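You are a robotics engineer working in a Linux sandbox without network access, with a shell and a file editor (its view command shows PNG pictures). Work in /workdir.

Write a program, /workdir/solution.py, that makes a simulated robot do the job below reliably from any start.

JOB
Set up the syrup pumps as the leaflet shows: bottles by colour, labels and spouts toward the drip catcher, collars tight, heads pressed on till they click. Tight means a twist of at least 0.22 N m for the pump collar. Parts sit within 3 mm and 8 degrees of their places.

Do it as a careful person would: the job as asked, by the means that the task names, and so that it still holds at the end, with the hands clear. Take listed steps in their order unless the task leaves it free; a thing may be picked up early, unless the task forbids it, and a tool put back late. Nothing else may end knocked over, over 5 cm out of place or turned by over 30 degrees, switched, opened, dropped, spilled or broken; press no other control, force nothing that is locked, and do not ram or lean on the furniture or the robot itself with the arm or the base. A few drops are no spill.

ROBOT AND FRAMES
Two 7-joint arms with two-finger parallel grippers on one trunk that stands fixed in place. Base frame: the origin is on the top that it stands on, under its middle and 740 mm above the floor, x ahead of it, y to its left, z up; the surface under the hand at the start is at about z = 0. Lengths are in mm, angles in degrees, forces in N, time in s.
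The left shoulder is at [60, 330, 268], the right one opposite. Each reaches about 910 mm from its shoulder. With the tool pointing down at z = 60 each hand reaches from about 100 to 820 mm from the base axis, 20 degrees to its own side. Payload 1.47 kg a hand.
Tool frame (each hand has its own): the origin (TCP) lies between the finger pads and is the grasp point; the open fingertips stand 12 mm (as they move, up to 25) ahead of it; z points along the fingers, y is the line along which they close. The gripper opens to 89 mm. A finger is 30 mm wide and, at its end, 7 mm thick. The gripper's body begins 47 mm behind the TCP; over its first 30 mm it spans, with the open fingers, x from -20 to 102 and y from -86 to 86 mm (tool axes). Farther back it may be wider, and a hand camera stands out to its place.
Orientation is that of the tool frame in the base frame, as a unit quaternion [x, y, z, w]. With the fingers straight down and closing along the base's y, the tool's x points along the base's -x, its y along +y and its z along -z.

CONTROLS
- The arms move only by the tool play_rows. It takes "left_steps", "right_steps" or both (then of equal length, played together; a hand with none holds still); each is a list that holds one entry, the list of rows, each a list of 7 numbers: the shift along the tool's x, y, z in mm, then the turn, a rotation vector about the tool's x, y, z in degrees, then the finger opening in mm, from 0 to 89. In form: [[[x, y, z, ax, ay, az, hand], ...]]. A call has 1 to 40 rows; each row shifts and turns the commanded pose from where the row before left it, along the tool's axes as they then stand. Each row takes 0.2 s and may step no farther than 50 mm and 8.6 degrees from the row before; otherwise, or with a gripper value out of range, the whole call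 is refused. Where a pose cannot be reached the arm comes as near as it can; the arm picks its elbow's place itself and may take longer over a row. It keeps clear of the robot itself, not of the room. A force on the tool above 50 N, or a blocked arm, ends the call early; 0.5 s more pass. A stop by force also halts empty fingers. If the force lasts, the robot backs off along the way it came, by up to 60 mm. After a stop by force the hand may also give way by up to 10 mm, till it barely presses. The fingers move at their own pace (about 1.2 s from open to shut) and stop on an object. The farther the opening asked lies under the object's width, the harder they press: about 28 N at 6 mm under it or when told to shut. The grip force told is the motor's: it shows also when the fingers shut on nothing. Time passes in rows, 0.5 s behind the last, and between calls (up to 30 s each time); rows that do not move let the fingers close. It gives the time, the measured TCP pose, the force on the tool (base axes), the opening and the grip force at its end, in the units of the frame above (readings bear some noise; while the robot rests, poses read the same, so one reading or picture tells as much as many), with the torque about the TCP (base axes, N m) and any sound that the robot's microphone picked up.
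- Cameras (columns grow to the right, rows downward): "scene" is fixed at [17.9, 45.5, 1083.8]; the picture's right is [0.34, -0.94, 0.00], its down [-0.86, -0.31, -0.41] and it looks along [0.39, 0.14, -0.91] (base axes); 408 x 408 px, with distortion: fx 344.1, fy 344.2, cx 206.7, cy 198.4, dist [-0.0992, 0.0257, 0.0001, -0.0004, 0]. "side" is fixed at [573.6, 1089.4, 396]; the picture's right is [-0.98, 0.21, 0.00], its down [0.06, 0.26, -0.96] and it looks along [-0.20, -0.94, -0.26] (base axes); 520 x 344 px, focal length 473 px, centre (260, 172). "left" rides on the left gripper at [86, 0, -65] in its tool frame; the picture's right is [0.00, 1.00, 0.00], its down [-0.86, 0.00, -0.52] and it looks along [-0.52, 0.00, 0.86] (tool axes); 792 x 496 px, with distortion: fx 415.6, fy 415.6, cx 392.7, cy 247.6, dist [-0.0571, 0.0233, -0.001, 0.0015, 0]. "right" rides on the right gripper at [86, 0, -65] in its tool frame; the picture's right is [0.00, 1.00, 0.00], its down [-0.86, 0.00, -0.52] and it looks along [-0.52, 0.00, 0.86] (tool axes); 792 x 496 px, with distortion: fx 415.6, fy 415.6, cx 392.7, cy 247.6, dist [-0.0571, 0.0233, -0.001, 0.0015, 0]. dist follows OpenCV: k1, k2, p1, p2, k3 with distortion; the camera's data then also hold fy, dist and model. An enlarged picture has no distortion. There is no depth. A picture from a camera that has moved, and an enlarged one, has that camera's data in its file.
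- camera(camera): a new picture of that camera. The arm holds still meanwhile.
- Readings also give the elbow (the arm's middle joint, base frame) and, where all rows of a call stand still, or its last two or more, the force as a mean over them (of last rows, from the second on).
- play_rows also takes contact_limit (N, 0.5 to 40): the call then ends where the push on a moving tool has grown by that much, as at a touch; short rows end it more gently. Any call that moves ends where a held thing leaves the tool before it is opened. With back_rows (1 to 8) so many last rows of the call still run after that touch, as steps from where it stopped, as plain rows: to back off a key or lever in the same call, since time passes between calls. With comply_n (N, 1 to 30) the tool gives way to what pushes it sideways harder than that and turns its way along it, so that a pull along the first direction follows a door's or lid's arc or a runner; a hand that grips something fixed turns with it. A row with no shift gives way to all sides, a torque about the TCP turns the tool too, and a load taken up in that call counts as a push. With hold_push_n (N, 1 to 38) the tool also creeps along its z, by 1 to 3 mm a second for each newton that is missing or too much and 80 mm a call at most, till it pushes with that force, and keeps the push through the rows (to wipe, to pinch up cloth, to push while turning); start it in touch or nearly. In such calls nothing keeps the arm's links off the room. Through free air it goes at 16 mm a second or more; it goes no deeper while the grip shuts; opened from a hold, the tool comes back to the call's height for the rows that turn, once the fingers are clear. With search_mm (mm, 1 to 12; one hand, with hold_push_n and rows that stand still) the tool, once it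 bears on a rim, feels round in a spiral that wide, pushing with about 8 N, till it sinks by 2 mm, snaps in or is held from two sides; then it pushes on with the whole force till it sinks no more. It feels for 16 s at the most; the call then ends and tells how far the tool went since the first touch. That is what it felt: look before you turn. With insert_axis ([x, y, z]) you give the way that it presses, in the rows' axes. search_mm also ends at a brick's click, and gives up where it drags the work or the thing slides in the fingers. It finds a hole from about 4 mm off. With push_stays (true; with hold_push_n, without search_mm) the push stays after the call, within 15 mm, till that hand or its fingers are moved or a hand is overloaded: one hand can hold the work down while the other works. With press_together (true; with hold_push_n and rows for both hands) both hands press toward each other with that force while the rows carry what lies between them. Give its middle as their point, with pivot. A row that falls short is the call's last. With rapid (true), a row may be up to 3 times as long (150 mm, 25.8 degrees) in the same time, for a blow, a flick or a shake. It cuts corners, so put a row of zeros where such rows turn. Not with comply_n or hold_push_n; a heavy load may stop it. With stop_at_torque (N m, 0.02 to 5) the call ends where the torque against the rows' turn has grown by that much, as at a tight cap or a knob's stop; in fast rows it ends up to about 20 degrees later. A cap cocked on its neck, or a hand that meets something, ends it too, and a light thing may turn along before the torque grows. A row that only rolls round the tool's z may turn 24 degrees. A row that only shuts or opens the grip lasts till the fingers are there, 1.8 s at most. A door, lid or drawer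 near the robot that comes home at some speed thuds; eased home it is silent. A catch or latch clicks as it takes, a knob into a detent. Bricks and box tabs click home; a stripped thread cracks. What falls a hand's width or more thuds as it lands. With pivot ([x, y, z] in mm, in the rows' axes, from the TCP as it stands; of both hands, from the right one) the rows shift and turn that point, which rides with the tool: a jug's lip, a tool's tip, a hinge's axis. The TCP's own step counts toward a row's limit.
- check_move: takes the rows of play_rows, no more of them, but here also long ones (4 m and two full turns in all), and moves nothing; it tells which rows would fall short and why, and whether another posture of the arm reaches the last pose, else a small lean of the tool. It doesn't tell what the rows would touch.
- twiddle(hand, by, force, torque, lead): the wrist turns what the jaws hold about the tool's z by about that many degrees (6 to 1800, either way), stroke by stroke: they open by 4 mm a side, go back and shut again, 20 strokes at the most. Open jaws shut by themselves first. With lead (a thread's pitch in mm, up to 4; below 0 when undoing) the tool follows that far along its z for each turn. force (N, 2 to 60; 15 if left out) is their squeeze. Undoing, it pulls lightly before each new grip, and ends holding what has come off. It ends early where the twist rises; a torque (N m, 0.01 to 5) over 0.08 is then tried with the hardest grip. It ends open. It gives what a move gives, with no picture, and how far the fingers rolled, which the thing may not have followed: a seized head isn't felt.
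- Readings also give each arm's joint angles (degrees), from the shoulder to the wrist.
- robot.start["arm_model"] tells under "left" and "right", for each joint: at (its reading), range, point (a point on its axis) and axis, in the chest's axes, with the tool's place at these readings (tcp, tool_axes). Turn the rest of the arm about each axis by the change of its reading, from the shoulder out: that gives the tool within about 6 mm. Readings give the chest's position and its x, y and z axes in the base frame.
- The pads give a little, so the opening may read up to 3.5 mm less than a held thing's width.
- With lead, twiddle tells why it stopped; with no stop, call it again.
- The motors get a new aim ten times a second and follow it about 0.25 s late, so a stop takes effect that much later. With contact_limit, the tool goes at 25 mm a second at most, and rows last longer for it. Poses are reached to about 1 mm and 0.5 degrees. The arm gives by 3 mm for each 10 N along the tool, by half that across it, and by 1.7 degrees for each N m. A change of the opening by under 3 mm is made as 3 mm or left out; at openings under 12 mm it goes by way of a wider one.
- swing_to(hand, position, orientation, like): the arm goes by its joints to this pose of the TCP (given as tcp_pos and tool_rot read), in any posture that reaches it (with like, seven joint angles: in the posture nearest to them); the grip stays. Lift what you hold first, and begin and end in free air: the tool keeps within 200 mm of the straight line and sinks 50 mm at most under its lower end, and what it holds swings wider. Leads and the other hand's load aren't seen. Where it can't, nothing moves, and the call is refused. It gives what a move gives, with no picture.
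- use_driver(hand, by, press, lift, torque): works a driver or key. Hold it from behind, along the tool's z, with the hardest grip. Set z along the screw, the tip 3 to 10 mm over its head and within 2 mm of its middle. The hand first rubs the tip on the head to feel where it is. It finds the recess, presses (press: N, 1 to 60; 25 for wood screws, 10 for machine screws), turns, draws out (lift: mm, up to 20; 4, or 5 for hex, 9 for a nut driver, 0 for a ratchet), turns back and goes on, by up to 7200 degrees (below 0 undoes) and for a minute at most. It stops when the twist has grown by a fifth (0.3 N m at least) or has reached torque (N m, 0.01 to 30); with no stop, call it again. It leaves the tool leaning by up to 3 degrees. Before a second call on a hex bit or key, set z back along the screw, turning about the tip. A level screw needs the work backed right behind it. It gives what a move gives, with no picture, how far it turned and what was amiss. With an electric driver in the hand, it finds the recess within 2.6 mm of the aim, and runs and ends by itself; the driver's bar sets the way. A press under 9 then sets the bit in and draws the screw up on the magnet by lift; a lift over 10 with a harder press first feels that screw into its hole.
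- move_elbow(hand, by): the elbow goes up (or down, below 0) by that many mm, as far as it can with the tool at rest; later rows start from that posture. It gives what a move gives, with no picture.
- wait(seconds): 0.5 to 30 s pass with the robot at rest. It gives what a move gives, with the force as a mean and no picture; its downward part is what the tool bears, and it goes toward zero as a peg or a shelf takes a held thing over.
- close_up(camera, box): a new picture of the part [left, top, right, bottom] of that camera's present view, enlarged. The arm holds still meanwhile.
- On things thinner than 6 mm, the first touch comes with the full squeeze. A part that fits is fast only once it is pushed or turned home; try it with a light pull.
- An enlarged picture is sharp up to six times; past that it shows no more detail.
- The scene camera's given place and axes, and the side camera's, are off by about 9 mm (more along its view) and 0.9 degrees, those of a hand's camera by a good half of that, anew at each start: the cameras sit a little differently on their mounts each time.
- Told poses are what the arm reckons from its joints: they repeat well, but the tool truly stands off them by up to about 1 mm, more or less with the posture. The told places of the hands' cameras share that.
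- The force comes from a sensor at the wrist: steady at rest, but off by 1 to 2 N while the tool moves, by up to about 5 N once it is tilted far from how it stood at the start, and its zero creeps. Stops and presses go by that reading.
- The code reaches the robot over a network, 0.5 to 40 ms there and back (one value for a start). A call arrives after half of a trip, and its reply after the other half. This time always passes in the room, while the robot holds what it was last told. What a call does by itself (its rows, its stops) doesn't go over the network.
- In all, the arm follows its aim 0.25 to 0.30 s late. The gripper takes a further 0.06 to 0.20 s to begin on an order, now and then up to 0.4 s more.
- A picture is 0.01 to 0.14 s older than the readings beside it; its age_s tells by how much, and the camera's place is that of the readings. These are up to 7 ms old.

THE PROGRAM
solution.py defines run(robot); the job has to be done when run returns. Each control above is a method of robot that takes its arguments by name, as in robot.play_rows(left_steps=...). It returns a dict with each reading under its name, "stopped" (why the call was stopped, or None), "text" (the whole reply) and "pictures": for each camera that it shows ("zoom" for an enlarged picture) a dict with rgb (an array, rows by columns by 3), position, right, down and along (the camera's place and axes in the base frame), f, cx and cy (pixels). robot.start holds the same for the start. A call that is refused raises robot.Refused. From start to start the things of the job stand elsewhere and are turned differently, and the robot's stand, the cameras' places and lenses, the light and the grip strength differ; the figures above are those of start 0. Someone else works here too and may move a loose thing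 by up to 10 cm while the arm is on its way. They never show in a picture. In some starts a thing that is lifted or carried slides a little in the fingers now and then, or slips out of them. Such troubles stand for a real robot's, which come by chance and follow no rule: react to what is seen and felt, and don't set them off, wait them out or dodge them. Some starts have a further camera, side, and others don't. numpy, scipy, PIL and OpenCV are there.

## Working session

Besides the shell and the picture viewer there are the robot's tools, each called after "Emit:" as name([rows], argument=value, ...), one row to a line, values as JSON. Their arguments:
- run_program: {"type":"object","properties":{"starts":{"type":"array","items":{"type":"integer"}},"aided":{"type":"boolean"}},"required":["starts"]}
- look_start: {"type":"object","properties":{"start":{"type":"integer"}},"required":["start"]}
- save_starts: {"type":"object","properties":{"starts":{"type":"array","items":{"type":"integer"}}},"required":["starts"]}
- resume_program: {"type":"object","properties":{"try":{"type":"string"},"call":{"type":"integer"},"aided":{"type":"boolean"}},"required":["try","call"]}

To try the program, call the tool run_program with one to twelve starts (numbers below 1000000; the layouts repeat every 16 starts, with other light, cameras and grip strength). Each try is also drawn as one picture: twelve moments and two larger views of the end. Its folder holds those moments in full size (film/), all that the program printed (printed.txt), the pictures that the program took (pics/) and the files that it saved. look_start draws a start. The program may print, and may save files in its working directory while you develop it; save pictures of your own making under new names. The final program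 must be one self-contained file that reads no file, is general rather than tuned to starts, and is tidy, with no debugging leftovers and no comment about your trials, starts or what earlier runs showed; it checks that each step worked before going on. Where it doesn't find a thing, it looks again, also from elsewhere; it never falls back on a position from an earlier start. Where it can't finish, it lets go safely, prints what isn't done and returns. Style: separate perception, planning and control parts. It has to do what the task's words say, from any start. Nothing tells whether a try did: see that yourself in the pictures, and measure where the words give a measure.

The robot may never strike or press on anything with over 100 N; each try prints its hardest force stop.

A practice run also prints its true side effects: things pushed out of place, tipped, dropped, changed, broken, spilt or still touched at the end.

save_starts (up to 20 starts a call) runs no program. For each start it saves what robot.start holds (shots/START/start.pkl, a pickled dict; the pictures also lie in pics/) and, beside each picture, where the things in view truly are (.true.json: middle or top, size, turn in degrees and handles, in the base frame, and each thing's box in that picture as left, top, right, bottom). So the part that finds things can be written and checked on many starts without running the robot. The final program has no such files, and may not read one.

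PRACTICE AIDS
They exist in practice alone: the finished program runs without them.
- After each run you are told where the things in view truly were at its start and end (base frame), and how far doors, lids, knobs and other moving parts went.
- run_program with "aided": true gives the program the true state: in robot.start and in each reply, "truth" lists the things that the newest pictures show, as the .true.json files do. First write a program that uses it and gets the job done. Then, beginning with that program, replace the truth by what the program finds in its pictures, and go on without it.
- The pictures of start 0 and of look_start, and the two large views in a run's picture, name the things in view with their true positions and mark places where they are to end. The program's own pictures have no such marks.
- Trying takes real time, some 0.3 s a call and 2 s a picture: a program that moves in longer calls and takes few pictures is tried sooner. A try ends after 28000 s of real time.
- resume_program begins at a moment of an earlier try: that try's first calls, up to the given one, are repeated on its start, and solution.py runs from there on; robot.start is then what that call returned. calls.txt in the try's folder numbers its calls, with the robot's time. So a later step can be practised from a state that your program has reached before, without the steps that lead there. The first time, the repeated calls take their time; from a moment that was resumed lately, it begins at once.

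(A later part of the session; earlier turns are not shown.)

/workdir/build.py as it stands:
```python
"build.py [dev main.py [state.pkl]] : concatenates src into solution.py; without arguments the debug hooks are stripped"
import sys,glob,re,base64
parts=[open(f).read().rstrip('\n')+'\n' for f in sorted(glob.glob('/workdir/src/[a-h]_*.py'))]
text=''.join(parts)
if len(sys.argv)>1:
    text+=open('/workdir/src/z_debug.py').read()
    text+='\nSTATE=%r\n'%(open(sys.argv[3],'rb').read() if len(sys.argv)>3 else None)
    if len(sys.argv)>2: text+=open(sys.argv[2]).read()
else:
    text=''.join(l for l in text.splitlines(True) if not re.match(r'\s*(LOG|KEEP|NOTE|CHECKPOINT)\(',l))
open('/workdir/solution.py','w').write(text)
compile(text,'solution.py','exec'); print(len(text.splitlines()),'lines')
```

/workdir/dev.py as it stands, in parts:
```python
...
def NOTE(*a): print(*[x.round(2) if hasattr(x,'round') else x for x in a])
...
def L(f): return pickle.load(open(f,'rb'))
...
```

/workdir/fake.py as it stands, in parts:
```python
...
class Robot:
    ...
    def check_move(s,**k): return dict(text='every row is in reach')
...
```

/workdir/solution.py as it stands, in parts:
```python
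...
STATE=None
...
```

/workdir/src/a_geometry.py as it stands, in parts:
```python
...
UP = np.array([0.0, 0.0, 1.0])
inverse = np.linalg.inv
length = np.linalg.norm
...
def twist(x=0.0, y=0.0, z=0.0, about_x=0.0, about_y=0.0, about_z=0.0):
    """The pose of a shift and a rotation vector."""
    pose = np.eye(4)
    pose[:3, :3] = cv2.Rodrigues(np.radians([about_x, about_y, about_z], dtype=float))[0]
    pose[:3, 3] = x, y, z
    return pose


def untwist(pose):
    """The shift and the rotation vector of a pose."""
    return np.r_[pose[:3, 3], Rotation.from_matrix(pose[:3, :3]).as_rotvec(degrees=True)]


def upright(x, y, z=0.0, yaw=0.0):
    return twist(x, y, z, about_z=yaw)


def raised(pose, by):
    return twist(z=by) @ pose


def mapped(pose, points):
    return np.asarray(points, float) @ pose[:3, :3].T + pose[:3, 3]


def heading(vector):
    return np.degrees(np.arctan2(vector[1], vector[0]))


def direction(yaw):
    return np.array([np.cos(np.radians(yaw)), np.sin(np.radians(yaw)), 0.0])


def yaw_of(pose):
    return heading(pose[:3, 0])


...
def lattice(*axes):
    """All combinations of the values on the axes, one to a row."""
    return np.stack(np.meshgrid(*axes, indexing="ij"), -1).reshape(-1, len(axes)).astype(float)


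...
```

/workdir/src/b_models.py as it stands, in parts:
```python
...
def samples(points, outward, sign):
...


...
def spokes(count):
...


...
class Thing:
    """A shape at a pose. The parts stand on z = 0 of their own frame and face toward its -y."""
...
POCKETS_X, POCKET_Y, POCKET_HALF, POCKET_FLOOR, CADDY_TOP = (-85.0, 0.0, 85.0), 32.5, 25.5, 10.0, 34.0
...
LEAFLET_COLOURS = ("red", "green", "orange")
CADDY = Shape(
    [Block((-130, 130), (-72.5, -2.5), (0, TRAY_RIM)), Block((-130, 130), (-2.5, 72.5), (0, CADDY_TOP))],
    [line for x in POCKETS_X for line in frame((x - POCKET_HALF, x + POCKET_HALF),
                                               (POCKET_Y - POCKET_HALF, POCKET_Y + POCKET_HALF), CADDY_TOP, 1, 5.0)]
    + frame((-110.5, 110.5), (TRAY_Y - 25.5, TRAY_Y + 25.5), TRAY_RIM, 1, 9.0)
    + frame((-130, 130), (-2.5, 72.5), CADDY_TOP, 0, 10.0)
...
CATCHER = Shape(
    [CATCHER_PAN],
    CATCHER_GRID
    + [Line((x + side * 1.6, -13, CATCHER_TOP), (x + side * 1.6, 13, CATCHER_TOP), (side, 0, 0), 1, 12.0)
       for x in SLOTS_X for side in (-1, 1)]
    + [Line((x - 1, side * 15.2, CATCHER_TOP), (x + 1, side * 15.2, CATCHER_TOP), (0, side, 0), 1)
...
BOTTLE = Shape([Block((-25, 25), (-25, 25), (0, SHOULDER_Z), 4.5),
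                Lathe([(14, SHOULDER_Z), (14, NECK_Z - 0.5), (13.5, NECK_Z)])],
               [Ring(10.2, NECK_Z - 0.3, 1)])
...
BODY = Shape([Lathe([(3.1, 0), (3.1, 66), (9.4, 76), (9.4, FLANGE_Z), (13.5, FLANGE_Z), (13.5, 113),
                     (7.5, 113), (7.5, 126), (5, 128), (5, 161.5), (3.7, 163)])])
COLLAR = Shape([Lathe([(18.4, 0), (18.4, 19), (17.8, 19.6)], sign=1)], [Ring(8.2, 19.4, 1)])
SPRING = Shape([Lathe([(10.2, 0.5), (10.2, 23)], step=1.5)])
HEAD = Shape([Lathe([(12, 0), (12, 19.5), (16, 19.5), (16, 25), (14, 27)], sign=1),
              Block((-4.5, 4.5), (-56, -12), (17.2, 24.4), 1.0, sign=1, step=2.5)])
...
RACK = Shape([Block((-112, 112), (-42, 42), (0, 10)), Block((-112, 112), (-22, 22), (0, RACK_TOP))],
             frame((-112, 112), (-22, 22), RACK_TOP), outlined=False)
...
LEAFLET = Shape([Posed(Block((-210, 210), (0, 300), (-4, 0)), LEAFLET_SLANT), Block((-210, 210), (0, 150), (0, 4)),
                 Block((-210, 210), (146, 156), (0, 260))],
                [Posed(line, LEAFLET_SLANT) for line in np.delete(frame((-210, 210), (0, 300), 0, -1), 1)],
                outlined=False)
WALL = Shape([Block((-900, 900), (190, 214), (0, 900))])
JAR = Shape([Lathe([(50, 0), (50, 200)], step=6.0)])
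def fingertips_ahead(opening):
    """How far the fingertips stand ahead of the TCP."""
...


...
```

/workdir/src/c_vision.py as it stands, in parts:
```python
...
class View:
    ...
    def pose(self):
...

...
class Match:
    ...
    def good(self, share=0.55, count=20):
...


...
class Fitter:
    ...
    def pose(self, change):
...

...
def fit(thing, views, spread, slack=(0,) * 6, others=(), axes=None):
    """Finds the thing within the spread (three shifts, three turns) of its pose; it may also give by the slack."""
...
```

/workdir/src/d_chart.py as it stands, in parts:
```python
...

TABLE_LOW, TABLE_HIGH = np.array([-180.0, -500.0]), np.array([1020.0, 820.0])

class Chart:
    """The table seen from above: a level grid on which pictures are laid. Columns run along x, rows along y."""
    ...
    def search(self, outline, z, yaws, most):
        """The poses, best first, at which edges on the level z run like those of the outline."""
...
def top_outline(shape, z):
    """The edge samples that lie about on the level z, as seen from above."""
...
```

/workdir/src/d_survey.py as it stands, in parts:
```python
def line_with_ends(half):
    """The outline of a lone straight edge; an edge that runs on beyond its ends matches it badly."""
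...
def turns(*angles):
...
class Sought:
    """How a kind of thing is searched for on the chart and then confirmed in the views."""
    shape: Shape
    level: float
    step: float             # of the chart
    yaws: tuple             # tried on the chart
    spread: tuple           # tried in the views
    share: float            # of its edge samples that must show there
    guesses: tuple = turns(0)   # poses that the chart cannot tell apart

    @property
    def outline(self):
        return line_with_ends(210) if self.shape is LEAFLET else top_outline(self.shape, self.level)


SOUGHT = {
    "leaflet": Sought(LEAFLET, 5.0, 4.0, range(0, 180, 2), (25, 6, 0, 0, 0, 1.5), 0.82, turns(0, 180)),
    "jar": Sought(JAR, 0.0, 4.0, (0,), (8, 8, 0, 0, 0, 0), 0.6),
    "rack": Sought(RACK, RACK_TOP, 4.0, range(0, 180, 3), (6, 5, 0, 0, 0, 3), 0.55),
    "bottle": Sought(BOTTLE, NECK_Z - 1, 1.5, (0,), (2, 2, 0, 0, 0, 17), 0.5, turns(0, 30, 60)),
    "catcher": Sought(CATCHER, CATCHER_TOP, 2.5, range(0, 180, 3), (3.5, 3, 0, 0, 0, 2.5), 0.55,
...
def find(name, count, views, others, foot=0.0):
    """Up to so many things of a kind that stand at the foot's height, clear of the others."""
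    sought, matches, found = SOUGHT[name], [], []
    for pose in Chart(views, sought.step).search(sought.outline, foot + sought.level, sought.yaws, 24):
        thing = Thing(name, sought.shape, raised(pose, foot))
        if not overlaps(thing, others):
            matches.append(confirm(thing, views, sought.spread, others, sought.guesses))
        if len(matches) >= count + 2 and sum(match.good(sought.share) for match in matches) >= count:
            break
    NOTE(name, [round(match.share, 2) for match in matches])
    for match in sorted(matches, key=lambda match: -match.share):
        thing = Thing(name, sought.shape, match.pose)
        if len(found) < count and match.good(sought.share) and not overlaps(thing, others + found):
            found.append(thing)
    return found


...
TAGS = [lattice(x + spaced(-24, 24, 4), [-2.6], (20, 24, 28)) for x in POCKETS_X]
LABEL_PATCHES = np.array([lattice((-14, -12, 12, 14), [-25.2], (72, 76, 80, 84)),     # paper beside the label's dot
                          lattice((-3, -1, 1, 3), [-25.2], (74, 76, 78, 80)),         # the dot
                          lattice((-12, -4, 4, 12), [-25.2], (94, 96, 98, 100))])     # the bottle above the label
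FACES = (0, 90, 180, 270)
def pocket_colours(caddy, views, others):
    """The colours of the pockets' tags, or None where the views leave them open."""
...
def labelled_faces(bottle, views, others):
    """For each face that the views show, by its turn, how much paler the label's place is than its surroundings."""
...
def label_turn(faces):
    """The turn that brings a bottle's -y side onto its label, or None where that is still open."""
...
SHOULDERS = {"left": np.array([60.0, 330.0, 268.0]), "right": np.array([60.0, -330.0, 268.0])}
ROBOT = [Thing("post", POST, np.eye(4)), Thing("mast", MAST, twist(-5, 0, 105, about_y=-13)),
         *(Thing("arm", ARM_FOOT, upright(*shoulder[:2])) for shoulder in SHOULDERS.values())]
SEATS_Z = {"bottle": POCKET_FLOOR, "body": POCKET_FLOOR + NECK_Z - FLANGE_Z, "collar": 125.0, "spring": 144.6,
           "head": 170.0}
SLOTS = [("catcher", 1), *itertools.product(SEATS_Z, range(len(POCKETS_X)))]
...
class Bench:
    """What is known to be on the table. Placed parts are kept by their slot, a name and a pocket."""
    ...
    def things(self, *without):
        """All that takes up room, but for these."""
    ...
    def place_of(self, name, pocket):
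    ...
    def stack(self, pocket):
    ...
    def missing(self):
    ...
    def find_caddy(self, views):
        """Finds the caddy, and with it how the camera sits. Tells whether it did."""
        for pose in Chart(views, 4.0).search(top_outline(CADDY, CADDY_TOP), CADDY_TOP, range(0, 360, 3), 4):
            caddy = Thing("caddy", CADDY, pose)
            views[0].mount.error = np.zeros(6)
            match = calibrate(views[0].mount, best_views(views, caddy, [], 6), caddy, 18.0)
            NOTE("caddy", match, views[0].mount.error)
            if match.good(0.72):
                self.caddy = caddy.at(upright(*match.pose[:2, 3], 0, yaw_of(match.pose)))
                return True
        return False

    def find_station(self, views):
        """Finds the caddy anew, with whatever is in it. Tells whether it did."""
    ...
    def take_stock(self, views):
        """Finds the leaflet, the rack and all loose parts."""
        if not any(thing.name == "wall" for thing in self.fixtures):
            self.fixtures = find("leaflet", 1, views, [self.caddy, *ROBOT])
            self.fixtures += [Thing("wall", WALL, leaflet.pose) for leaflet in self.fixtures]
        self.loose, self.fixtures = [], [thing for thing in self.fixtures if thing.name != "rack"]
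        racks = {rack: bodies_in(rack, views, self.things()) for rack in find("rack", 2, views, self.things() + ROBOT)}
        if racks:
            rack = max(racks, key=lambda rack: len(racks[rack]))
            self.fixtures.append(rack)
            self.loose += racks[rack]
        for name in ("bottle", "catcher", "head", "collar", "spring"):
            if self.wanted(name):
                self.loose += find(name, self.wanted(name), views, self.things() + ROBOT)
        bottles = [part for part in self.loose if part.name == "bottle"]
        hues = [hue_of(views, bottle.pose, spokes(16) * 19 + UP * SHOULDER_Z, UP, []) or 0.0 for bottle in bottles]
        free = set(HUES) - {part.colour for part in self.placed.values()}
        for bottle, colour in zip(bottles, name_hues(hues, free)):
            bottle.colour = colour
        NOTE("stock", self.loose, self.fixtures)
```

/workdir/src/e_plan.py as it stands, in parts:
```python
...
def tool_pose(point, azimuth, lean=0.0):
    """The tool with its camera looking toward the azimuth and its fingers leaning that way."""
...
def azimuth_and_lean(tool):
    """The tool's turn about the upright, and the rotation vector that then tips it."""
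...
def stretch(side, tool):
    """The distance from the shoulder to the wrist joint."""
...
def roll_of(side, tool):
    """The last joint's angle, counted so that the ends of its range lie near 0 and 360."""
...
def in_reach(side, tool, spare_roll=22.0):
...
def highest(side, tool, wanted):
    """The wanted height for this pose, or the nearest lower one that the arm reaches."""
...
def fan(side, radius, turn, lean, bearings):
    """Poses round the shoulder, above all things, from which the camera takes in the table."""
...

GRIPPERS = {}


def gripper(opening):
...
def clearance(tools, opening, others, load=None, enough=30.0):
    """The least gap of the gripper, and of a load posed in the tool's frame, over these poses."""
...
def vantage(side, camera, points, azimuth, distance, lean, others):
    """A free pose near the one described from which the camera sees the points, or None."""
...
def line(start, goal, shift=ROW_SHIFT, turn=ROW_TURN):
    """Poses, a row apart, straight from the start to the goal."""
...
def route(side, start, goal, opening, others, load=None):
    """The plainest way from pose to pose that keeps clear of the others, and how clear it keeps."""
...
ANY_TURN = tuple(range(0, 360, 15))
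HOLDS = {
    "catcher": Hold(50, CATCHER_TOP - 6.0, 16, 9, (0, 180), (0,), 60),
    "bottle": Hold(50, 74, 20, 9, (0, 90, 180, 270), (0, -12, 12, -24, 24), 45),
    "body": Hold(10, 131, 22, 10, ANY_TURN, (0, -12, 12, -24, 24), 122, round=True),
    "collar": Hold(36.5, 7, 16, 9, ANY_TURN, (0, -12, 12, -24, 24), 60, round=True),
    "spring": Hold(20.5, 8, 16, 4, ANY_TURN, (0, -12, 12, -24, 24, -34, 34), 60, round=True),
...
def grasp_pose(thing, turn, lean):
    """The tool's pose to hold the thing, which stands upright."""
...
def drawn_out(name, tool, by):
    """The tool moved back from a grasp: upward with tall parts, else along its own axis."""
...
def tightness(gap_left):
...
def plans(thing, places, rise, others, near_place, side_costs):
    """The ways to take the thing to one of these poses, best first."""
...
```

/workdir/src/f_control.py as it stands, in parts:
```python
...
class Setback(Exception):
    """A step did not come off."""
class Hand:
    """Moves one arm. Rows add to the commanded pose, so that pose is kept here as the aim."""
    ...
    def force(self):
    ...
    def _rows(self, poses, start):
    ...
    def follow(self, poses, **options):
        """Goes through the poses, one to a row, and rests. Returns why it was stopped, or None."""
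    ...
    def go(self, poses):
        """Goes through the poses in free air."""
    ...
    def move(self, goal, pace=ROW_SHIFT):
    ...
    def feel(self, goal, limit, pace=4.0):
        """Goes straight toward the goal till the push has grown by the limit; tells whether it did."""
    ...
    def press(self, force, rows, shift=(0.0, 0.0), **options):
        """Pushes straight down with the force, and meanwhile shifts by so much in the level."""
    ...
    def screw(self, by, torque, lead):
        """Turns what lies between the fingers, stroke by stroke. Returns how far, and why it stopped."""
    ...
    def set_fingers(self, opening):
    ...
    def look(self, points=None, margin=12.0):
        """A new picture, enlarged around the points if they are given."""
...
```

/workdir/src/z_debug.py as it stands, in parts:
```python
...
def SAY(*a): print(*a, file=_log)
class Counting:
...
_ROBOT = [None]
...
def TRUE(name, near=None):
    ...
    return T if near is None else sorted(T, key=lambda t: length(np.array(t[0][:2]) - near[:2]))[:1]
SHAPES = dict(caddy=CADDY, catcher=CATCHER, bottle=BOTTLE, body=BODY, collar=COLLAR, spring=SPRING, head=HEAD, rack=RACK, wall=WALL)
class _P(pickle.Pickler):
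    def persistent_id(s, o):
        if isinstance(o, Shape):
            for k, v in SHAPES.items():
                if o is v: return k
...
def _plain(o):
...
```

```bash
cd /workdir && python3 - <<'E'
s=open('src/d_survey.py').read()
s=s.replace('''    guesses: tuple = turns(0)   # poses that the chart cannot tell apart

    @property
    def outline(self):
        return line_with_ends(210) if self.shape is LEAFLET else top_outline(self.shape, self.level)
''','''    guesses: tuple = turns(0)       # poses that the chart cannot tell apart
    outline: np.ndarray = None      # if not that of the shape's top

    def candidates(self, views, foot, most):
        outline = top_outline(self.shape, self.level) if self.outline is None else self.outline
        return [raised(pose, foot) for pose in Chart(views, self.step).search(outline, foot + self.level, self.yaws, most)]
''')
s=s.replace('''0.82, turns(0, 180)),
    "jar": Sought(JAR, 0.0, 4.0, (0,), (8, 8, 0, 0, 0, 0), 0.6),''','''0.8, turns(0, 180),
                      line_with_ends(210)),
    "jar": Sought(JAR, 0.0, 4.0, (0,), (10, 10, 0, 0, 0, 0), 0.56, outline=samples(spokes(40) * 50, spokes(40), 0)),
    "caddy": Sought(CADDY, CADDY_TOP, 4.0, range(0, 360, 3), (6, 6, 0, 0, 0, 3), 0.55),''')
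s=s.replace('''    for pose in Chart(views, sought.step).search(sought.outline, foot + sought.level, sought.yaws, 24):
        thing = Thing(name, sought.shape, raised(pose, foot))''','''    for pose in sought.candidates(views, foot, 24):
        thing = Thing(name, sought.shape, pose)''')
s=s.replace('Chart(views, 4.0).search(top_outline(CADDY, CADDY_TOP), CADDY_TOP, range(0, 360, 3), 4)','SOUGHT["caddy"].candidates(views, 0.0, 4)')
s=s.replace('''            self.fixtures += [Thing("wall", WALL, leaflet.pose) for leaflet in self.fixtures]
''','''            self.fixtures += [Thing("wall", WALL, leaflet.pose) for leaflet in self.fixtures]
            self.fixtures += find("jar", 1, views, self.things() + ROBOT)
''')
open('src/d_survey.py','w').write(s)
s=open('src/d_chart.py').read()
s=s.replace('[1020.0, 820.0]','[1130.0, 820.0]')
open('src/d_chart.py','w').write(s)
s=open('src/e_plan.py').read()
s=s.replace('''GRIPPERS = {}
''','''SURVEYS = (fan("left", 470, -45, 5, (-5, 25, 55)) + fan("left", 470, -90, -18, range(48, -81, -16))
           + fan("left", 300, 90, -18, range(-80, 49, 32)),
           fan("left", 500, 60, -8, range(56, -73, -21)) + fan("left", 340, -90, -10, range(-100, 81, 30)))

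GRIPPERS = {}
''')
open('src/e_plan.py','w').write(s)
E
cat > src/g_job.py <<'E'


# =============================================================================
# Control: looking, taking and carrying
# =============================================================================

HOVER = 75.0


class Worker:
    """The left arm at work among the things on the bench."""

    def __init__(self, robot):
        self.hand, self.idle = Hand(robot, "left"), Hand(robot, "right")
        self.bench = Bench()
        self.load = None        # the part in the fingers, posed in the tool's frame
        self.origin = None      # where it was taken from

    @property
    def carried(self):
        return self.load.at(self.hand.pose @ self.load.pose)

    def obstacles(self, *without):
        return self.bench.things(*without) + ROBOT + [Thing("gripper", gripper(self.idle.opening), self.idle.aim)]

    def travel(self, goal):
        hand = self.hand
        poses, kept = route(hand.side, hand.aim, goal, hand.asked, self.obstacles(), self.load)
        NOTE("route", kept, poses and len(poses))
        if poses is None or kept < 1:
            raise Setback("the arm has no clear way")
        hand.go(poses)

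    def park_idle_arm(self):
        """Folds the right arm, so that it passes the wall, and swings it out of the way."""
        idle, shoulder = self.idle, SHOULDERS["right"]
        for bearing, radius in ((heading(idle.aim[:3, 3] - shoulder), 185), (-125, 185), (-135, 330)):
            goal = tool_pose(shoulder + direction(bearing) * radius + UP * 70, bearing - 90)
            poses, _ = route(idle.side, idle.aim, goal, idle.asked, ROBOT)
            if poses is None:
                raise Setback("the right arm has no way to fold")
            idle.go(poses)

    def look_at(self, points, azimuth, distance, lean=0.0, margin=15.0, without=()):
        """Goes to where the camera sees the points, and returns that view; None if there is no such place."""
        tool = vantage(self.hand.side, self.hand.camera, points, azimuth, distance, lean, self.obstacles(*without))
        if tool is None:
            return None
        self.hand.asked = 89.0
        self.travel(tool)
        return self.hand.look(points, margin)

    def calibrate(self):
        """Looks at the empty caddy from all sides to learn how the camera sits; returns the views."""
        caddy = self.bench.caddy
        inward = heading(SHOULDERS["left"] - caddy.middle)
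        top = mapped(caddy.pose, lattice((-130, 0, 130), (-72, 0, 72), [CADDY_TOP + 1]))
        views = [self.look_at(top, inward + turn, distance, lean, 30.0) for turn, distance, lean
                 in ((125, 400, 0), (65, 300, -20), (0, 430, 10), (0, 260, 0), (-65, 420, -20), (-125, 300, 0))]
        views = [view for view in views if view]
        before = self.hand.mount.error
        match = calibrate(self.hand.mount, views, caddy, 4.0, self.bench.things(caddy))
        NOTE("calibrated", self.hand.mount.error, match)
        if not match.good(0.72):
            self.hand.mount.error = before
            raise Setback("the caddy does not show clearly")
        caddy.pose = upright(*match.pose[:2, 3], 0, yaw_of(match.pose))
        return views

    def read_tags(self, views):
        """Which colour goes into which pocket; where the tags do not show, the leaflet's order stands."""
        caddy, others = self.bench.caddy, self.bench.things(self.bench.caddy)
        view = self.look_at(mapped(caddy.pose, np.vstack(TAGS) - (0, 1, 0)), yaw_of(caddy.pose) + 90, 280)
        self.bench.colours = pocket_colours(caddy, [view] if view else views, others) or LEAFLET_COLOURS

    def read_label(self, bottle, views):
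        """Turns the bottle's frame so that its -y side is the labelled one."""
        others, views = self.bench.things(bottle), list(views)
        for turn in FACES:
            faces = labelled_faces(bottle, views, others)
            if label_turn(faces) is None and (turn not in faces or len(faces) == len(FACES)):
                side = bottle.pose @ twist(about_z=turn)
                view = self.look_at(mapped(side, LABEL_PATCHES.reshape(-1, 3) - (0, 1, 0)), yaw_of(side) + 90, 230,
                                    margin=45.0)
                views += [view] if view else []
        if (turn := label_turn(labelled_faces(bottle, views, others))) is None:
            raise Setback(f"the {bottle.colour} bottle's label does not show")
        bottle.pose = bottle.pose @ twist(about_z=turn)

    def survey(self):
        """Looks over the whole table, and again from elsewhere while anything is missing."""
        bench, views, first = self.bench, [], not self.bench.placed
        self.hand.asked = 89.0
        for poses in SURVEYS:
            for tool in poses:
                self.travel(tool)
                views.append(self.hand.look())
            if found := bench.find_caddy(views) if first else bench.find_station(views):
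                bench.take_stock(views)
                if not bench.missing():
                    break
        if not found:
            raise Setback("the caddy does not show")
        if first:
            self.read_tags(views + self.calibrate())
        for bottle in [part for part in bench.loose if part.name == "bottle"]:
            self.read_label(bottle, views)

    def sight(self, thing, spread, view=None, guesses=turns(0)):
        """The thing's match from where the hand is, near the pose at which it is expected."""
        others = self.bench.things(thing) + ([self.carried] if self.load else [])
        view = view or self.hand.look(thing.points, 6 + max(spread[:3]))
        match = max((fit(thing.at(thing.pose @ guess), [view], spread, others=others) for guess in guesses),
                    key=lambda match: match.share)
        NOTE("sight", thing.name, match, untwist(inverse(thing.pose) @ match.pose))
        return match

    def check_load(self, view=None):
        """Makes sure that the part is still in the fingers, and finds how it sits there."""
        hand, name = self.hand, self.load.name
        if not -4.5 < hand.opening - HOLDS[name].width < 3.0:
            raise Setback(f"the {name} is not in the fingers")
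        view = view or hand.look(self.carried.points, 10)
        pinch = hand.pose @ twist(z=fingertips_ahead(hand.opening) - 6)
        match = fit(self.carried, [view], (2, 0, 0, 0, 0, 0), (0, 0.5, 0.3, 0.3, 1, 0.3), axes=pinch)
        NOTE("in hand", name, match, untwist(inverse(pinch) @ match.pose @ inverse(self.carried.pose) @ pinch))
        if not match.good(0.7):
            slid = fit(self.carried, [view], (6, 0, 6, 0, 8, 0), (0, 0.5, 0, 0.5, 0, 0.5), axes=pinch)
            NOTE("slid", name, slid, untwist(inverse(pinch) @ slid.pose @ inverse(self.carried.pose) @ pinch))
            match = slid if slid.share > match.share + 0.1 else match
        if not match.good(0.35, 10):
            raise Setback(f"the {name} does not sit in the fingers as it should")
        self.load.pose = inverse(hand.pose) @ match.pose

    def take(self, part, plan):
        hand, hold = self.hand, HOLDS[part.name]
        hand.asked = hold.width + hold.spare
        self.travel(drawn_out(part.name, grasp_pose(part, plan.turn, plan.lean), HOVER))
        match = self.sight(part, (3.5, 3.5, 0, 0, 0, 0 if hold.round else 4),
                           guesses=SOUGHT["catcher"].guesses if part.name == "catcher" else turns(0))
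        if not match.good(0.5):
            raise Setback(f"the {part.name} is not where it was")
        part.pose = match.pose
        tool = grasp_pose(part, plan.turn, plan.lean)
        hand.move(drawn_out(part.name, tool, 55))
        if hand.feel(tool, 6):
            raise Setback(f"the fingers met something beside the {part.name}")
        hand.set_fingers(hold.width - hold.squeeze)
        self.load, self.origin = part.at(inverse(hand.pose) @ part.pose), part.pose
        self.load.pose[1, 3] = 0
        self.bench.loose.remove(part)
        hand.move(raised(hand.aim, hold.lift), 15)
        self.check_load()

    def holding_at(self, pose):
        """The tool's pose that brings the load to this pose."""
        return pose @ inverse(self.load.pose)

    def let_go(self, rise):
        """Opens the fingers a little and draws the hand back."""
        hand, name = self.hand, self.load.name
        hand.set_fingers(HOLDS[name].width + (5 if name == "catcher" else 10))
        self.load = None
        hand.move(hand.aim @ twist(z=-rise) if name == "catcher" else raised(hand.aim, rise), 12)

    def back_off(self):
        """After a setback: puts down what the fingers still hold, and lifts the hand clear."""
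        hand = self.hand
        if self.load and hand.opening < HOLDS[self.load.name].width - 4.5:
            self.load = None
        hand.follow(line(hand.aim, raised(hand.aim, highest(hand.side, hand.aim, hand.aim[2, 3] + 130) - hand.aim[2, 3]), 15))
        if self.load:
            lift = HOLDS[self.load.name].lift
            self.travel(self.holding_at(raised(self.origin, lift)))
            hand.feel(self.holding_at(raised(self.origin, -3)), 4)
            self.let_go(HOVER)
E
cat > src/h_steps.py <<'E'


# =============================================================================
# The job
# =============================================================================

HOVERS = {"catcher": 32.0, "bottle": 36.0, "body": 125.0, "collar": 72.0, "spring": 52.0, "head": 32.0}
COLLAR_START, THREAD_PITCH, COLLAR_TORQUE = 134.0, 3.0, 0.3
HEAD_RESTS = 177.0
CATCHER_WAY = ((-2, 1.5, 18, 8, 1.2), (-2, 1.5, 8.3, 8, 1.2), (0.7, 0, 8.3, 8, 1.2), (0.5, 0, 5.5, 8, 0),
               (0.3, -1, 5, 8, 0))


class Job(Worker):
    """The leaflet's steps."""

    def __init__(self, robot):
        super().__init__(robot)
        self.fastened = set()

    def choose(self, name, pocket):
        """The part for a slot, and the best way to bring it there that the arm can go."""
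        bench, place = self.bench, self.bench.place_of(name, pocket)
        places = [place @ turn for turn in turns(*(ANY_TURN if HOLDS[name].round else
                                                   (0, 180) if name == "catcher" else (0,)))]
        near_place = self.obstacles(*([bench.caddy] if name == "catcher" else bench.stack(pocket)))
        parts = [part for part in bench.loose
                 if part.name == name and (name != "bottle" or part.colour == bench.colours[pocket])]
        ways = [(plan, part) for part in parts
                for plan in plans(part, places, HOVERS[name], self.obstacles(part),
                                  [thing for thing in near_place if thing is not part], {"left": 0})[:1]]
        if not ways:
            raise Setback(f"no {name} lies within reach" if parts else f"no {name} is to be seen")
        plan, part = min(ways, key=lambda way: way[0].cost)
        NOTE("plan", part, plan.turn, plan.lean, plan.cost)
        return part, plan

    def aim(self, name, pocket, place):
        """From one picture of the load and of what it goes onto, the place as the arm must take it."""
        bench = self.bench
        below = bench.caddy if name in ("catcher", "bottle") else bench.placed["bottle" if name == "body" else "body", pocket]
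        spot = mapped(place, self.load.shape.points * (1, 1, 0)) if below is bench.caddy else below.points[below.points[:, 2] > 100]
        view = self.hand.look(np.vstack([self.carried.points, spot]), 60 if below is bench.caddy else 12)
        self.check_load(view)
        match = self.sight(below, (3, 3, 0, 0, 0, 0 if below.name == "body" else 1.5), view)
        if not match.good(0.45, 15):
            raise Setback(f"the {below.name} is not where it was")
        return match.pose @ inverse(below.pose) @ place

    def lower(self, place, limit, deeper=2.0):
        """Lowers the load onto the place till it touches; returns how far above it that was."""
        self.hand.feel(self.holding_at(raised(place, -deeper)), limit, 3.0)
        NOTE("lowered", untwist(inverse(place) @ self.carried.pose), self.hand.force)
        return self.carried.pose[2, 3] - place[2, 3]

    def put_catcher(self, place):
        """The tray's back wall leaves no room for a finger, so the catcher goes in tilted, a corner first."""
        tray = upright(*place[:3, 3], yaw_of(self.bench.caddy.pose))
        flip = twist(about_z=180 * round(yaw_of(inverse(tray) @ place) / 180))
        for step, pace in zip(CATCHER_WAY, (10, 2, 1, 1, 1)):
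            self.hand.move(self.holding_at(place @ flip @ twist(*step) @ flip), pace)
        return True

    def put_bottle(self, place):
        self.hand.move(self.holding_at(raised(place, 29)), 6)
        if self.lower(place, 4) > 12:
            self.hand.press(8, 12, search_mm=3)
            return self.lower(place, 4) < 4
        return self.carried.pose[2, 3] < place[2, 3] + 4

    def put_body(self, place):
        self.hand.move(self.holding_at(raised(place, 118)), 6)
        return self.lower(place, 3) < 3

    def put_collar(self, place):
        self.hand.move(self.holding_at(raised(place, 68)), 6)
        return self.lower(raised(place, COLLAR_START - place[2, 3]), 3, 1.0) < 6

    def put_spring(self, place):
        self.hand.move(self.holding_at(raised(place, 49)), 6)
        return self.lower(place, 3) < 4

    def put_head(self, place):
        self.hand.move(self.holding_at(raised(place, 24)), 6)
        if self.lower(place, 3) > 17.5:
            return False
        self.hand.press(13, 10)
        NOTE("pressed", untwist(inverse(place) @ self.carried.pose), self.hand.force)
        return self.carried.pose[2, 3] < HEAD_RESTS + 4

    def install(self, name, pocket):
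        """Takes a part to its slot, puts it in and sees that it stays there."""
        hand, (part, plan) = self.hand, self.choose(name, pocket)
        self.take(part, plan)
        place = plan.place
        self.travel(self.holding_at(raised(place, HOVERS[name])))
        for _ in range(3):
            place = self.aim(name, pocket, plan.place)
            if getattr(self, f"put_{name}")(place):
                break
            hand.move(self.holding_at(raised(place, HOVERS[name])), 10)
        else:
            raise Setback(f"the {name} does not go in")
        self.let_go(60)
        rests = {"collar": COLLAR_START, "head": HEAD_RESTS}.get(name, place[2, 3])
        part = part.at(raised(place, rests - place[2, 3]))
        match = self.sight(part, (1.5, 1.5, 4, 0, 0, 0 if HOLDS[name].round else 3))
        NOTE("placed", name, pocket, TRUE(name, place[:, 3]))
        self.bench.placed[name, pocket] = part

    def fasten_collar(self, pocket):
        """Screws the collar down till it is tight."""
        hand, collar = self.hand, self.bench.placed["collar", pocket]
        others = self.obstacles(*self.bench.stack(pocket))
        azimuth = screwing_azimuth(collar, others)
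        hand.asked = 54.0
        tool = tool_pose(collar.pose[:3, 3] + UP * 32.2, azimuth)
        self.travel(raised(tool, 45))
        match = self.sight(collar, (2.5, 2.5, 0, 0, 0, 0))
        tool[:2, 3] = match.pose[:2, 3]
        if hand.feel(tool, 6):
            raise Setback("the fingers met something beside the collar")
        for _ in range(4):
            rolled, stopped = hand.screw(1440, COLLAR_TORQUE, THREAD_PITCH)
            if rolled < 25 and "torque asked" in stopped:
                break
        else:
            raise Setback("the collar does not come tight")
        hand.move(raised(hand.aim, 60), 12)
        collar.pose[2, 3] = SEATS_Z["collar"]
        self.sight(collar, (1.5, 1.5, 4, 0, 0, 0))
        NOTE("fastened", TRUE("collar", collar.pose[:, 3]))

    def fasten_head(self, pocket):
        """Presses the head down with the shut fingertips till it clicks."""
        hand, head = self.hand, self.bench.placed["head", pocket]
        tool = tool_pose(head.pose[:3, 3] + UP * (HEAD.height + 24), azimuth_and_lean(hand.aim)[0])
        hand.asked = 0.0
        hand.move(raised(tool, 30), 12)
        hand.set_fingers(0)
        hand.feel(raised(tool, -6), 4, 3.0)
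        while "snap" not in hand.heard and hand.force[2] < 46 and hand.pose[2, 3] > tool[2, 3] - 14:
            astray = tool[:2, 3] - hand.pose[:2, 3]
            hand.follow([twist(*0.7 * astray, -2.5 if hand.force[2] < 22 else -1.5) @ hand.aim])
        clicked = "snap" in hand.heard
        hand.move(raised(tool, 8), 4)
        hand.asked = 60.0
        hand.move(raised(tool, 45), 8)
        head.pose[2, 3] = SEATS_Z["head"]
        self.sight(head, (1.5, 1.5, 4, 0, 0, 5))
        NOTE("fastened", TRUE("head", head.pose[:, 3]))
        if not clicked:
            raise Setback("the head does not click")

    def steps_left(self):
        """The steps still to do, in the leaflet's order, each as a method, a name and a pocket."""
        steps = []
        for slot in SLOTS:
            if slot not in self.bench.placed:
                steps.append(("install", *slot))
            if slot[0] in ("collar", "head") and slot not in self.fastened:
                steps.append(("fasten", *slot))
        return steps

    def fasten(self, name, pocket):
        (self.fasten_collar if name == "collar" else self.fasten_head)(pocket)
        self.fastened.add((name, pocket))

    def work(self, surveyed=False):
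        setbacks = 0
        while (steps := self.steps_left()) and setbacks < 3:
            try:
                if not surveyed:
                    self.survey()
                    surveyed = True
                CHECKPOINT(self)
                NOTE("step", steps[0])
                getattr(self, steps[0][0])(*steps[0][1:])
            except Setback as setback:
                print(f"Setback: {setback}.")
                NOTE("SETBACK", setback)
                setbacks, surveyed = setbacks + 1, False
                self.back_off()
        self.travel(SURVEYS[0][0])
        for step in self.steps_left():
            print("Not done: {} the {} at pocket {}.".format(*step))


def run(robot):
    job = Job(robot)
    job.park_idle_arm()
    job.work()
E
python3 - <<'E'
s=open('/workdir/src/b_models.py').read()
s=s.replace('''    @property
    def middle(self):
        return mapped(self.pose, self.shape.middle)
''','''    @property
    def middle(self):
        return mapped(self.pose, self.shape.middle)

    @property
    def points(self):
        return mapped(self.pose, self.shape.points)
''')
open('/workdir/src/b_models.py','w').write(s)
s=open('/workdir/src/e_plan.py').read()
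s+='''

def screwing_azimuth(collar, others):
    """The azimuth from which the hand has most room for its quarter-turn strokes on the collar."""
    def cost(azimuth):
        tools = [tool_pose(collar.pose[:3, 3] + UP * 22, azimuth - turned) for turned in range(-10, 101, 22)]
        if not all(in_reach("left", tool, 30.0) for tool in tools):
            return np.inf
        return tightness(clearance(tools, 56, others)) + 0.01 * abs(roll_of("left", tools[0]) - 235)

    return min(ANY_TURN, key=cost)
'''
open('/workdir/src/e_plan.py','w').write(s)
s=open('/workdir/src/z_debug.py').read()
s=s.replace("rack=RACK, wall=WALL)","rack=RACK, wall=WALL, leaflet=LEAFLET, jar=JAR)")
a=s.index('class _P('); 
s=s[:a]+'''def _plain(o, memo):
    if isinstance(o, Shape):
        for k, v in SHAPES.items():
            if o is v: return ('@shape', k)
    if isinstance(o, Counting): return ('@robot',)
    if isinstance(o, (list, tuple)): return type(o)(_plain(x, memo) for x in o)
    if isinstance(o, dict): return {k: _plain(v, memo) for k, v in o.items() if k not in ('pictures', 'truth', 'text', 'rgb')}
    if globals().get(type(o).__name__) is type(o) and hasattr(o, '__dict__'):
        if id(o) in memo: return ('@ref', id(o))
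        memo.add(id(o)); return ('@obj', type(o).__name__, _plain(o.__dict__, memo), id(o))
    return o
def _rich(o, memo):
    tag = o[0] if isinstance(o, tuple) and len(o) and isinstance(o[0], str) else ''
    if tag == '@shape': return SHAPES[o[1]]
    if tag == '@robot': return _ROBOT[0]
    if tag == '@ref': return memo[o[1]]
    if tag == '@obj':
        x = memo[o[3]] = object.__new__(globals()[o[1]]); x.__dict__.update(_rich(o[2], memo)); return x
    if isinstance(o, (list, tuple)): return type(o)(_rich(x, memo) for x in o)
    if isinstance(o, dict): return {k: _rich(v, memo) for k, v in o.items()}
    return o
def CHECKPOINT(job, *extra):
    n = _ROBOT[0].n
    pickle.dump(_plain(dict(n=n, job=job, extra=extra), set()), open(f'state{n:03d}.pkl', 'wb'))
    SAY('  == checkpoint', n)
def begin(robot):
    _ROBOT[0] = robot = Counting(robot); robot.last = robot.start
    if STATE is None: return Job(robot), None
    st = _rich(pickle.loads(STATE), {}); robot.n = st['n']; job = st['job']
    for h in (job.hand, job.idle): h.lens['rgb'] = np.zeros((496, 792, 3), np.uint8)
    for k, v in Job(robot).__dict__.items() if 'left' in robot.start.get('pictures', {}) and 'right' in robot.start.get('pictures', {}) else (): job.__dict__.setdefault(k, v)
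    return job, st['extra']
def run(robot):
    job, extra = begin(robot)
    try:
        if extra is None: job.park_idle_arm()
        job.work(extra is not None)
    except Exception:
        SAY(traceback.format_exc()); raise
'''
open('/workdir/src/z_debug.py','w').write(s)
s=open('/workdir/build.py').read()
s=s.replace("""    text+='\\nSTATE=%r\\n'%(open(sys.argv[3],'rb').read() if len(sys.argv)>3 else None)
    if len(sys.argv)>2: text+=open(sys.argv[2]).read()""","""    st=[a for a in sys.argv[2:] if a.endswith('.pkl')]
    text+='\\nSTATE=%r\\n'%(open(st[0],'rb').read() if st else None)
    text+=''.join(open(a).read() for a in sys.argv[2:] if a.endswith('.py'))""")
open('/workdir/build.py','w').write(s)
E
cat > x/p1.py <<'E'
"plans and routes for whole jobs, offline"
import sys; sys.path.insert(0,'/workdir')
import dev
from dev import *
dev.NOTE=lambda *a:None
SH=dict(caddy=CADDY,catcher=CATCHER,bottle=BOTTLE,body=BODY,collar=COLLAR,spring=SPRING,head=HEAD,rack=RACK,wall=WALL,leaflet=LEAFLET)
class H: pass
for st in map(int,sys.argv[1:]):
    B=L(f'v/bench{st}.pkl'); j=object.__new__(Job); b=j.bench=Bench(); j.idle=H(); j.idle.opening=89; j.idle.aim=tool_pose((-170,-560,338),0); t0=time.time()
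    b.caddy=Thing('caddy',CADDY,B['caddy']); b.loose=[Thing(n,SH[n],p,c) for n,p,c in B['loose']]; b.fixtures=[Thing(n,SH[n],p) for n,p in B['fix']]
    for t in b.loose:
        tt=sorted([u for u in B['T'] if t.name in u['name']],key=lambda u:length(t.pose[:2,3]-u['centre'][:2]))[0]
        if t.name=='bottle': t.pose=upright(*t.pose[:3,3],tt['yaw'])
    at=SURVEYS[0][-1]; out=[]
    for name,pocket in SLOTS:
        try: part,plan=j.choose(name,pocket)
        except Setback as e:
            out.append(f'{name}:NONE{[t.pose[:2,3].round() for t in b.loose if t.name==name]}'); part=[t for t in b.loose if t.name==name][0]; b.loose.remove(part); b.placed[name,pocket]=part.at(b.place_of(name,pocket)); continue
        g=grasp_pose(part,plan.turn,plan.lean); h=HOLDS[name]
        _,k1=route('left',at,drawn_out(name,g,HOVER),h.width+h.spare,j.obstacles())
        load=part.at(inverse(g)@part.pose); b.loose.remove(part); at=raised(plan.place,HOVERS[name])@inverse(load.pose)
        _,k2=route('left',raised(g,h.lift),at,h.width,j.obstacles(),load)
        b.placed[name,pocket]=part.at(plan.place); at=raised(plan.place,60)@inverse(load.pose)
        out.append(f'{name[:2]}{plan.cost:.0f}'+(f'/L{plan.lean}' if plan.lean else '')+(f'(r{k1:.0f},{k2:.0f})' if min(k1,k2)<5 else ''))
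    print(st,*out,f'{time.time()-t0:.0f}s',flush=True)
E
export OMP_NUM_THREADS=1 OPENBLAS_NUM_THREADS=1; (python3 x/p1.py 0 1 2 3 4 5 6 7 > /tmp/a.txt 2>&1 & python3 x/p1.py 8 9 10 11 12 13 14 15 > /tmp/b.txt 2>&1; wait); cat /tmp/a.txt /tmp/b.txt
```

```text
0 catcher:NONE[array([ 350., -139.])] bo19/L24 bo14 bo4 bo13/L12(r4,10) bo5 bo9 co13/L12 co7 co14/L24 sp12/L12 sp5 sp2 he8 he6 he6 14s
1 ca7 bo4 bo4 bo5 bo2(r4,10) bo2 bo2 co8/L12 co14/L24 collar:NONE[array([41., 97.])] sp2 sp2 sp5 he2 he2 he6 8s
2 catcher:NONE[array([ 255., -185.])] bo12/L12 bo22/L24 bo16/L-12 bo5(r4,10) bo7 bo11 co7 co9 co12/L12 sp5 sp7 sp8 he5 he8 he4 15s
3 ca5 bo4 bo10/L-12 bo4 bo2(r4,10) bo4 bo9/L-12 co5 co8/L12 co14/L24 sp8/L12 sp14/L24 sp15/L24 he2 he2 he4 9s
4 ca5 bo11/L12 bo23/L-24 bo4 bo7(r4,10) bo8 bo11/L-12 co7 co3 co14/L24 sp6 sp2 sp14/L24 he4 he3 he3 11s
5 ca4 bo6 bo5 bo3 bo2(r4,10) bo5 bo9/L-12 co8/L12 co49/L-12(r3,6) collar:NONE[array([156., 251.])] sp2 sp2 sp8/L12 he2 he4 he4 7s
6 ca7 bo8 bottle:NONE[array([494., 362.]), array([818., 474.])] bottle:NONE[array([818., 474.])] bo5(r4,10) bo9/L-12 bo13/L-12 co2 co2 co8/L12 sp2 sp8/L12 sp14/L24 he2 he5 he8 10s
7 ca5 bo5 bo6 bo4 bo2(r4,10) bo8 bo13/L-12 co2 co2 co14/L24 sp6 sp12/L12 sp19/L34 he2 he2 he6 11s
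8 ca18 bo5 bo9 bo7 bo2(r4,10) bo8 bo13/L-12 co8/L12 co15/L24 collar:NONE[array([164., 258.])] sp2 sp2 sp8/L12 he2 he5 he6 9s
9 ca15(r22,-13) bo14/L12 bo6 bo5 bo7(r4,10) bo2 bo9 co8 co3 co14/L24 sp7 sp2 sp25/L34(r22,-3) he5 he4 he4 15s
10 ca4 bo7 bo8 bo6 bo2(r4,10) bo2 bo6 co2 co2 co11/L12 sp2 sp2 sp14/L24 he3 he4 he11/L12 11s
11 ca4 bottle:NONE[array([422., 467.]), array([669., 533.]), array([717., 589.])] bo23/L-12 bottle:NONE[array([669., 533.])] bo7(r4,10) bo8 bo14/L-12 co8 co8/L12 co9/L12 sp6 sp2 sp2 he7 he5 he5 13s
12 ca4 bo7 bo5 bo24/L-24 bo2(r4,10) bo2 bo2 co8/L12 co14/L24 co17/L24 sp2 sp14/L24 sp19/L34 he2 he2 he4 9s
13 ca3 bo3 bo32/L-24 bo3 bo2(r4,10) bo5 bo10/L-12 co2 co8/L12 co15/L24 sp2 sp4 sp14/L24 he2 he4 he10/L12 9s
14 ca3 bo3 bo5 bo10 bo2(r4,10) bo2 bo5 co2 co2 co14/L24 sp2 sp2 sp14/L24 he3 he4 he4 8s
15 ca13 bo3 bo6 bo4 bo5(r4,10) bo8 bo11/L-12 co7 co8/L12 co8/L12 sp2 sp2 sp15/L24 he3 he4 he6 10s
```

```bash
cd /workdir && python3 -c "
import pickle,numpy as np
S=pickle.load(open('shots/0/start.pkl','rb')); m=S['arm_model']['left']
print(type(m), m.keys() if isinstance(m,dict) else '')
for k,v in m.items():
    if isinstance(v,list) and isinstance(v[0],dict):
        for j in v: print(j)
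    else: print(k,v)
"; cat runs/020_start5/log.txt | head -8 | cut -c1-200
```

```text
<class 'dict'> dict_keys(['at', 'range', 'point', 'axis', 'slides', 'tcp', 'tool_axes'])
at [-60.14, -23.65, 25.01, 126.42, 10.13, 75.45, 140.42]
range [[-175.0, 175.0], [-116.0, 118.0], [-175.0, 175.0], [-3.0, 181.0], [-175.0, 175.0], [-95.0, 178.0], [-175.0, 175.0]]
point [[60.0, 330.0, 0.0], [60.0, 330.0, 0.0], [1.5, 228.1, 268.4], [42.4, 254.8, 287.5], [321.4, 467.7, 275.3], [321.4, 467.7, 275.3], [380.1, 516.0, 178.3]]
axis [[0.0, 0.0, -1.0], [-0.8673, 0.4979, 0.0], [0.1997, 0.3479, -0.916], [-0.5931, 0.7871, 0.1696], [-0.7462, -0.6165, 0.2513], [-0.637, 0.7709, -0.0006], [-0.0003, 0.0005, 1.0]]
slides [False, False, False, False, False, False, False]
tcp [380.1, 516.0, 28.5]
tool_axes [[-1.0, 0.0003, -0.0003], [0.0003, 1.0, -0.0005], [0.0003, -0.0005, -1.0]]
  v0 route 22.00 8
 #1 2s r 9r  at [ 184.7 -194.2  337.4] F[-0.2  0.4 -0.1] T[-0.07 -0.01 -0.01] op 88.7/0.1 j7 -97 
  v1 route 22.00 23
 #2 8s r 24r  at [ -45.5 -480.7  337.5] F[ 0.1  0.2 -0.1] T[-0.03  0.04  0.  ] op 88.7/0.0 j7 -33 
  v2 route 22.00 5
 #3 10s r 6r  at [-173.6 -563.3  337.4] F[0.4 0.  0.5] T[-0.01  0.07  0.01] op 88.7/0.0 j7 -40 
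  v3 route 22.00 7
 #4 12s l 8r  at [527.4 288.7 349.7] F[0.1 0.  0. ] T[-0.01  0.02  0.  ] op 88.7/0.0 j7 126 
```

```bash
cd /workdir && cat > x/t9.py <<'E'
def run(robot):
    job,_=begin(robot); h=job.hand; S=SHOULDERS['left']; job.park_idle_arm()
    P=lambda r,z,az,lean,b=-40: tool_pose((*(S+r*direction(b))[:2],z),b+az,lean)
    def chk(goal):
        ps=line(h.aim,goal); t=h.robot.check_move(left_steps=[h._rows(ps[(len(ps)-1)%2::2],h.aim)])['text']
        return 'ok' if 'every row is in reach' in t else t[:260]
    job.travel(P(300,300,180,0))
    for z in (35,170):
      for lean in (0,15,30):
        for r in (240,215,190,165,140,115):
            g=P(r,z,180,lean); t=chk(g)
            if stretch('left',g)<200: SAY(z,lean,r,round(stretch('left',g)),t)
            if t!='ok': break
    job.travel(P(500,300,40,0))
    for az in (12,8,5,2): SAY('roll',az,chk(P(500,100,az,0)))
    job.travel(P(500,300,120,0))
    for r in (705,715,725,735): g=P(r,100,120,0); SAY('far',r,round(stretch('left',g)),chk(g))
E
python3 build.py dev x/t9.py
```

```text
1865 lines
```

Emit:
run_program(starts=[5], aided=true)

```text
start 5: the program ran to its end; ended at 24 s after 48 calls; force stops 0; side effects: none; picture: runs/021_start5/film.png
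truly, at the start (base frame, mm): syrup caddy middle [394.0, 207.0, 17.0], turned -138.0 degrees; drip catcher middle [295.0, -147.0, 9.0], turned 41.0 degrees; syrup bottle middle [593.0, 452.0, 64.0], turned 49.0 degrees; pump body middle [716.0, 374.0, 99.0], turned -127.0 degrees; pump spring middle [266.0, 321.0, 12.0], turned -26.0 degrees; syrup bottle middle [559.0, 532.0, 64.0], turned 62.0 degrees; pump body middle [677.0, 322.0, 99.0], turned -127.0 degrees; pump spring middle [521.0, 133.0, 12.0], turned -51.0 degrees; syrup bottle middle [446.0, 448.0, 64.0], turned -93.0 degrees; pump body middle [639.0, 270.0, 99.0], turned -127.0 degrees; pump spring middle [257.0, 59.0, 12.0], turned 178.0 degrees; pump collar middle [155.0, 251.0, 10.0], turned 133.0 degrees; pump collar middle [182.0, 139.0, 10.0], turned -21.0 degrees; pump collar middle [22.0, 101.0, 10.0], turned -103.0 degrees; pump head middle [387.0, -5.0, 14.0], turned 80.0 degrees; pump head middle [240.0, -37.0, 14.0], turned -174.0 degrees
truly, at the end (base frame, mm): syrup caddy middle [394.0, 207.0, 17.0], turned -138.0 degrees; drip catcher middle [295.0, -147.0, 9.0], turned 41.0 degrees; syrup bottle middle [593.0, 452.0, 64.0], turned 49.0 degrees; pump body middle [716.0, 374.0, 99.0], turned -127.0 degrees; pump spring middle [266.0, 321.0, 12.0], turned -26.0 degrees; syrup bottle middle [559.0, 532.0, 64.0], turned 62.0 degrees; pump body middle [677.0, 322.0, 99.0], turned -127.0 degrees; pump spring middle [521.0, 133.0, 12.0], turned -51.0 degrees; syrup bottle middle [446.0, 448.0, 64.0], turned -93.0 degrees; pump body middle [639.0, 270.0, 99.0], turned -127.0 degrees; pump spring middle [257.0, 59.0, 12.0], turned 178.0 degrees; pump collar middle [155.0, 251.0, 10.0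], turned 133.0 degrees; pump collar middle [182.0, 139.0, 10.0], turned -21.0 degrees; pump collar middle [22.0, 101.0, 10.0], turned -103.0 degrees; pump head middle [387.0, -5.0, 14.0], turned 80.0 degrees; pump head middle [240.0, -37.0, 14.0], turned -174.0 degrees
```

```bash
cd /workdir && grep -v '^ ' runs/021*/log.txt | cut -c1-330
```

```text
35 0 240 165 ok
35 0 215 140 ok
35 0 190 115 ok
35 0 165 90 left hand would fall short: row 4 (row 4: joint 2, 4 at its end (1 is at the shoulder); short by 13.0 mm and 0.0 degrees; another posture of the arm reaches the last pose)
35 15 190 182 ok
35 15 165 158 ok
35 15 140 133 ok
35 15 115 108 ok
35 30 140 199 ok
35 30 115 174 ok
170 0 190 188 ok
170 0 165 174 ok
170 0 140 162 ok
170 0 115 154 left hand would fall short: row 3 (row 3: the arm would meet the robot's body; short by 25.0 mm and 0.0 degrees; no clear posture reaches the last pose from here; it does with the tool turned by [-1.0, 15.0, 0.0] degrees about the base axes)
170 15 115 192 ok
roll 12 ok
roll 8 ok
roll 5 ok
roll 2 ok
far 705 634 ok
far 715 644 ok
far 725 654 left hand would fall short: row 4 (row 4: the arm is stretched; short by 7.0 mm and 0.0 degrees; no clear posture reaches the last pose from here; it does with the tool turned by [-3.0, -15.0, 0.0] degrees about the base axes)
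far 735 664 left hand would fall short: row 4 (row 4: the arm is stretched; short by 21.0 mm and 0.0 degrees; no clear posture reaches the last pose from here; it does with the tool turned by [-12.0, -9.0, 0.0] degrees about the base axes)
```

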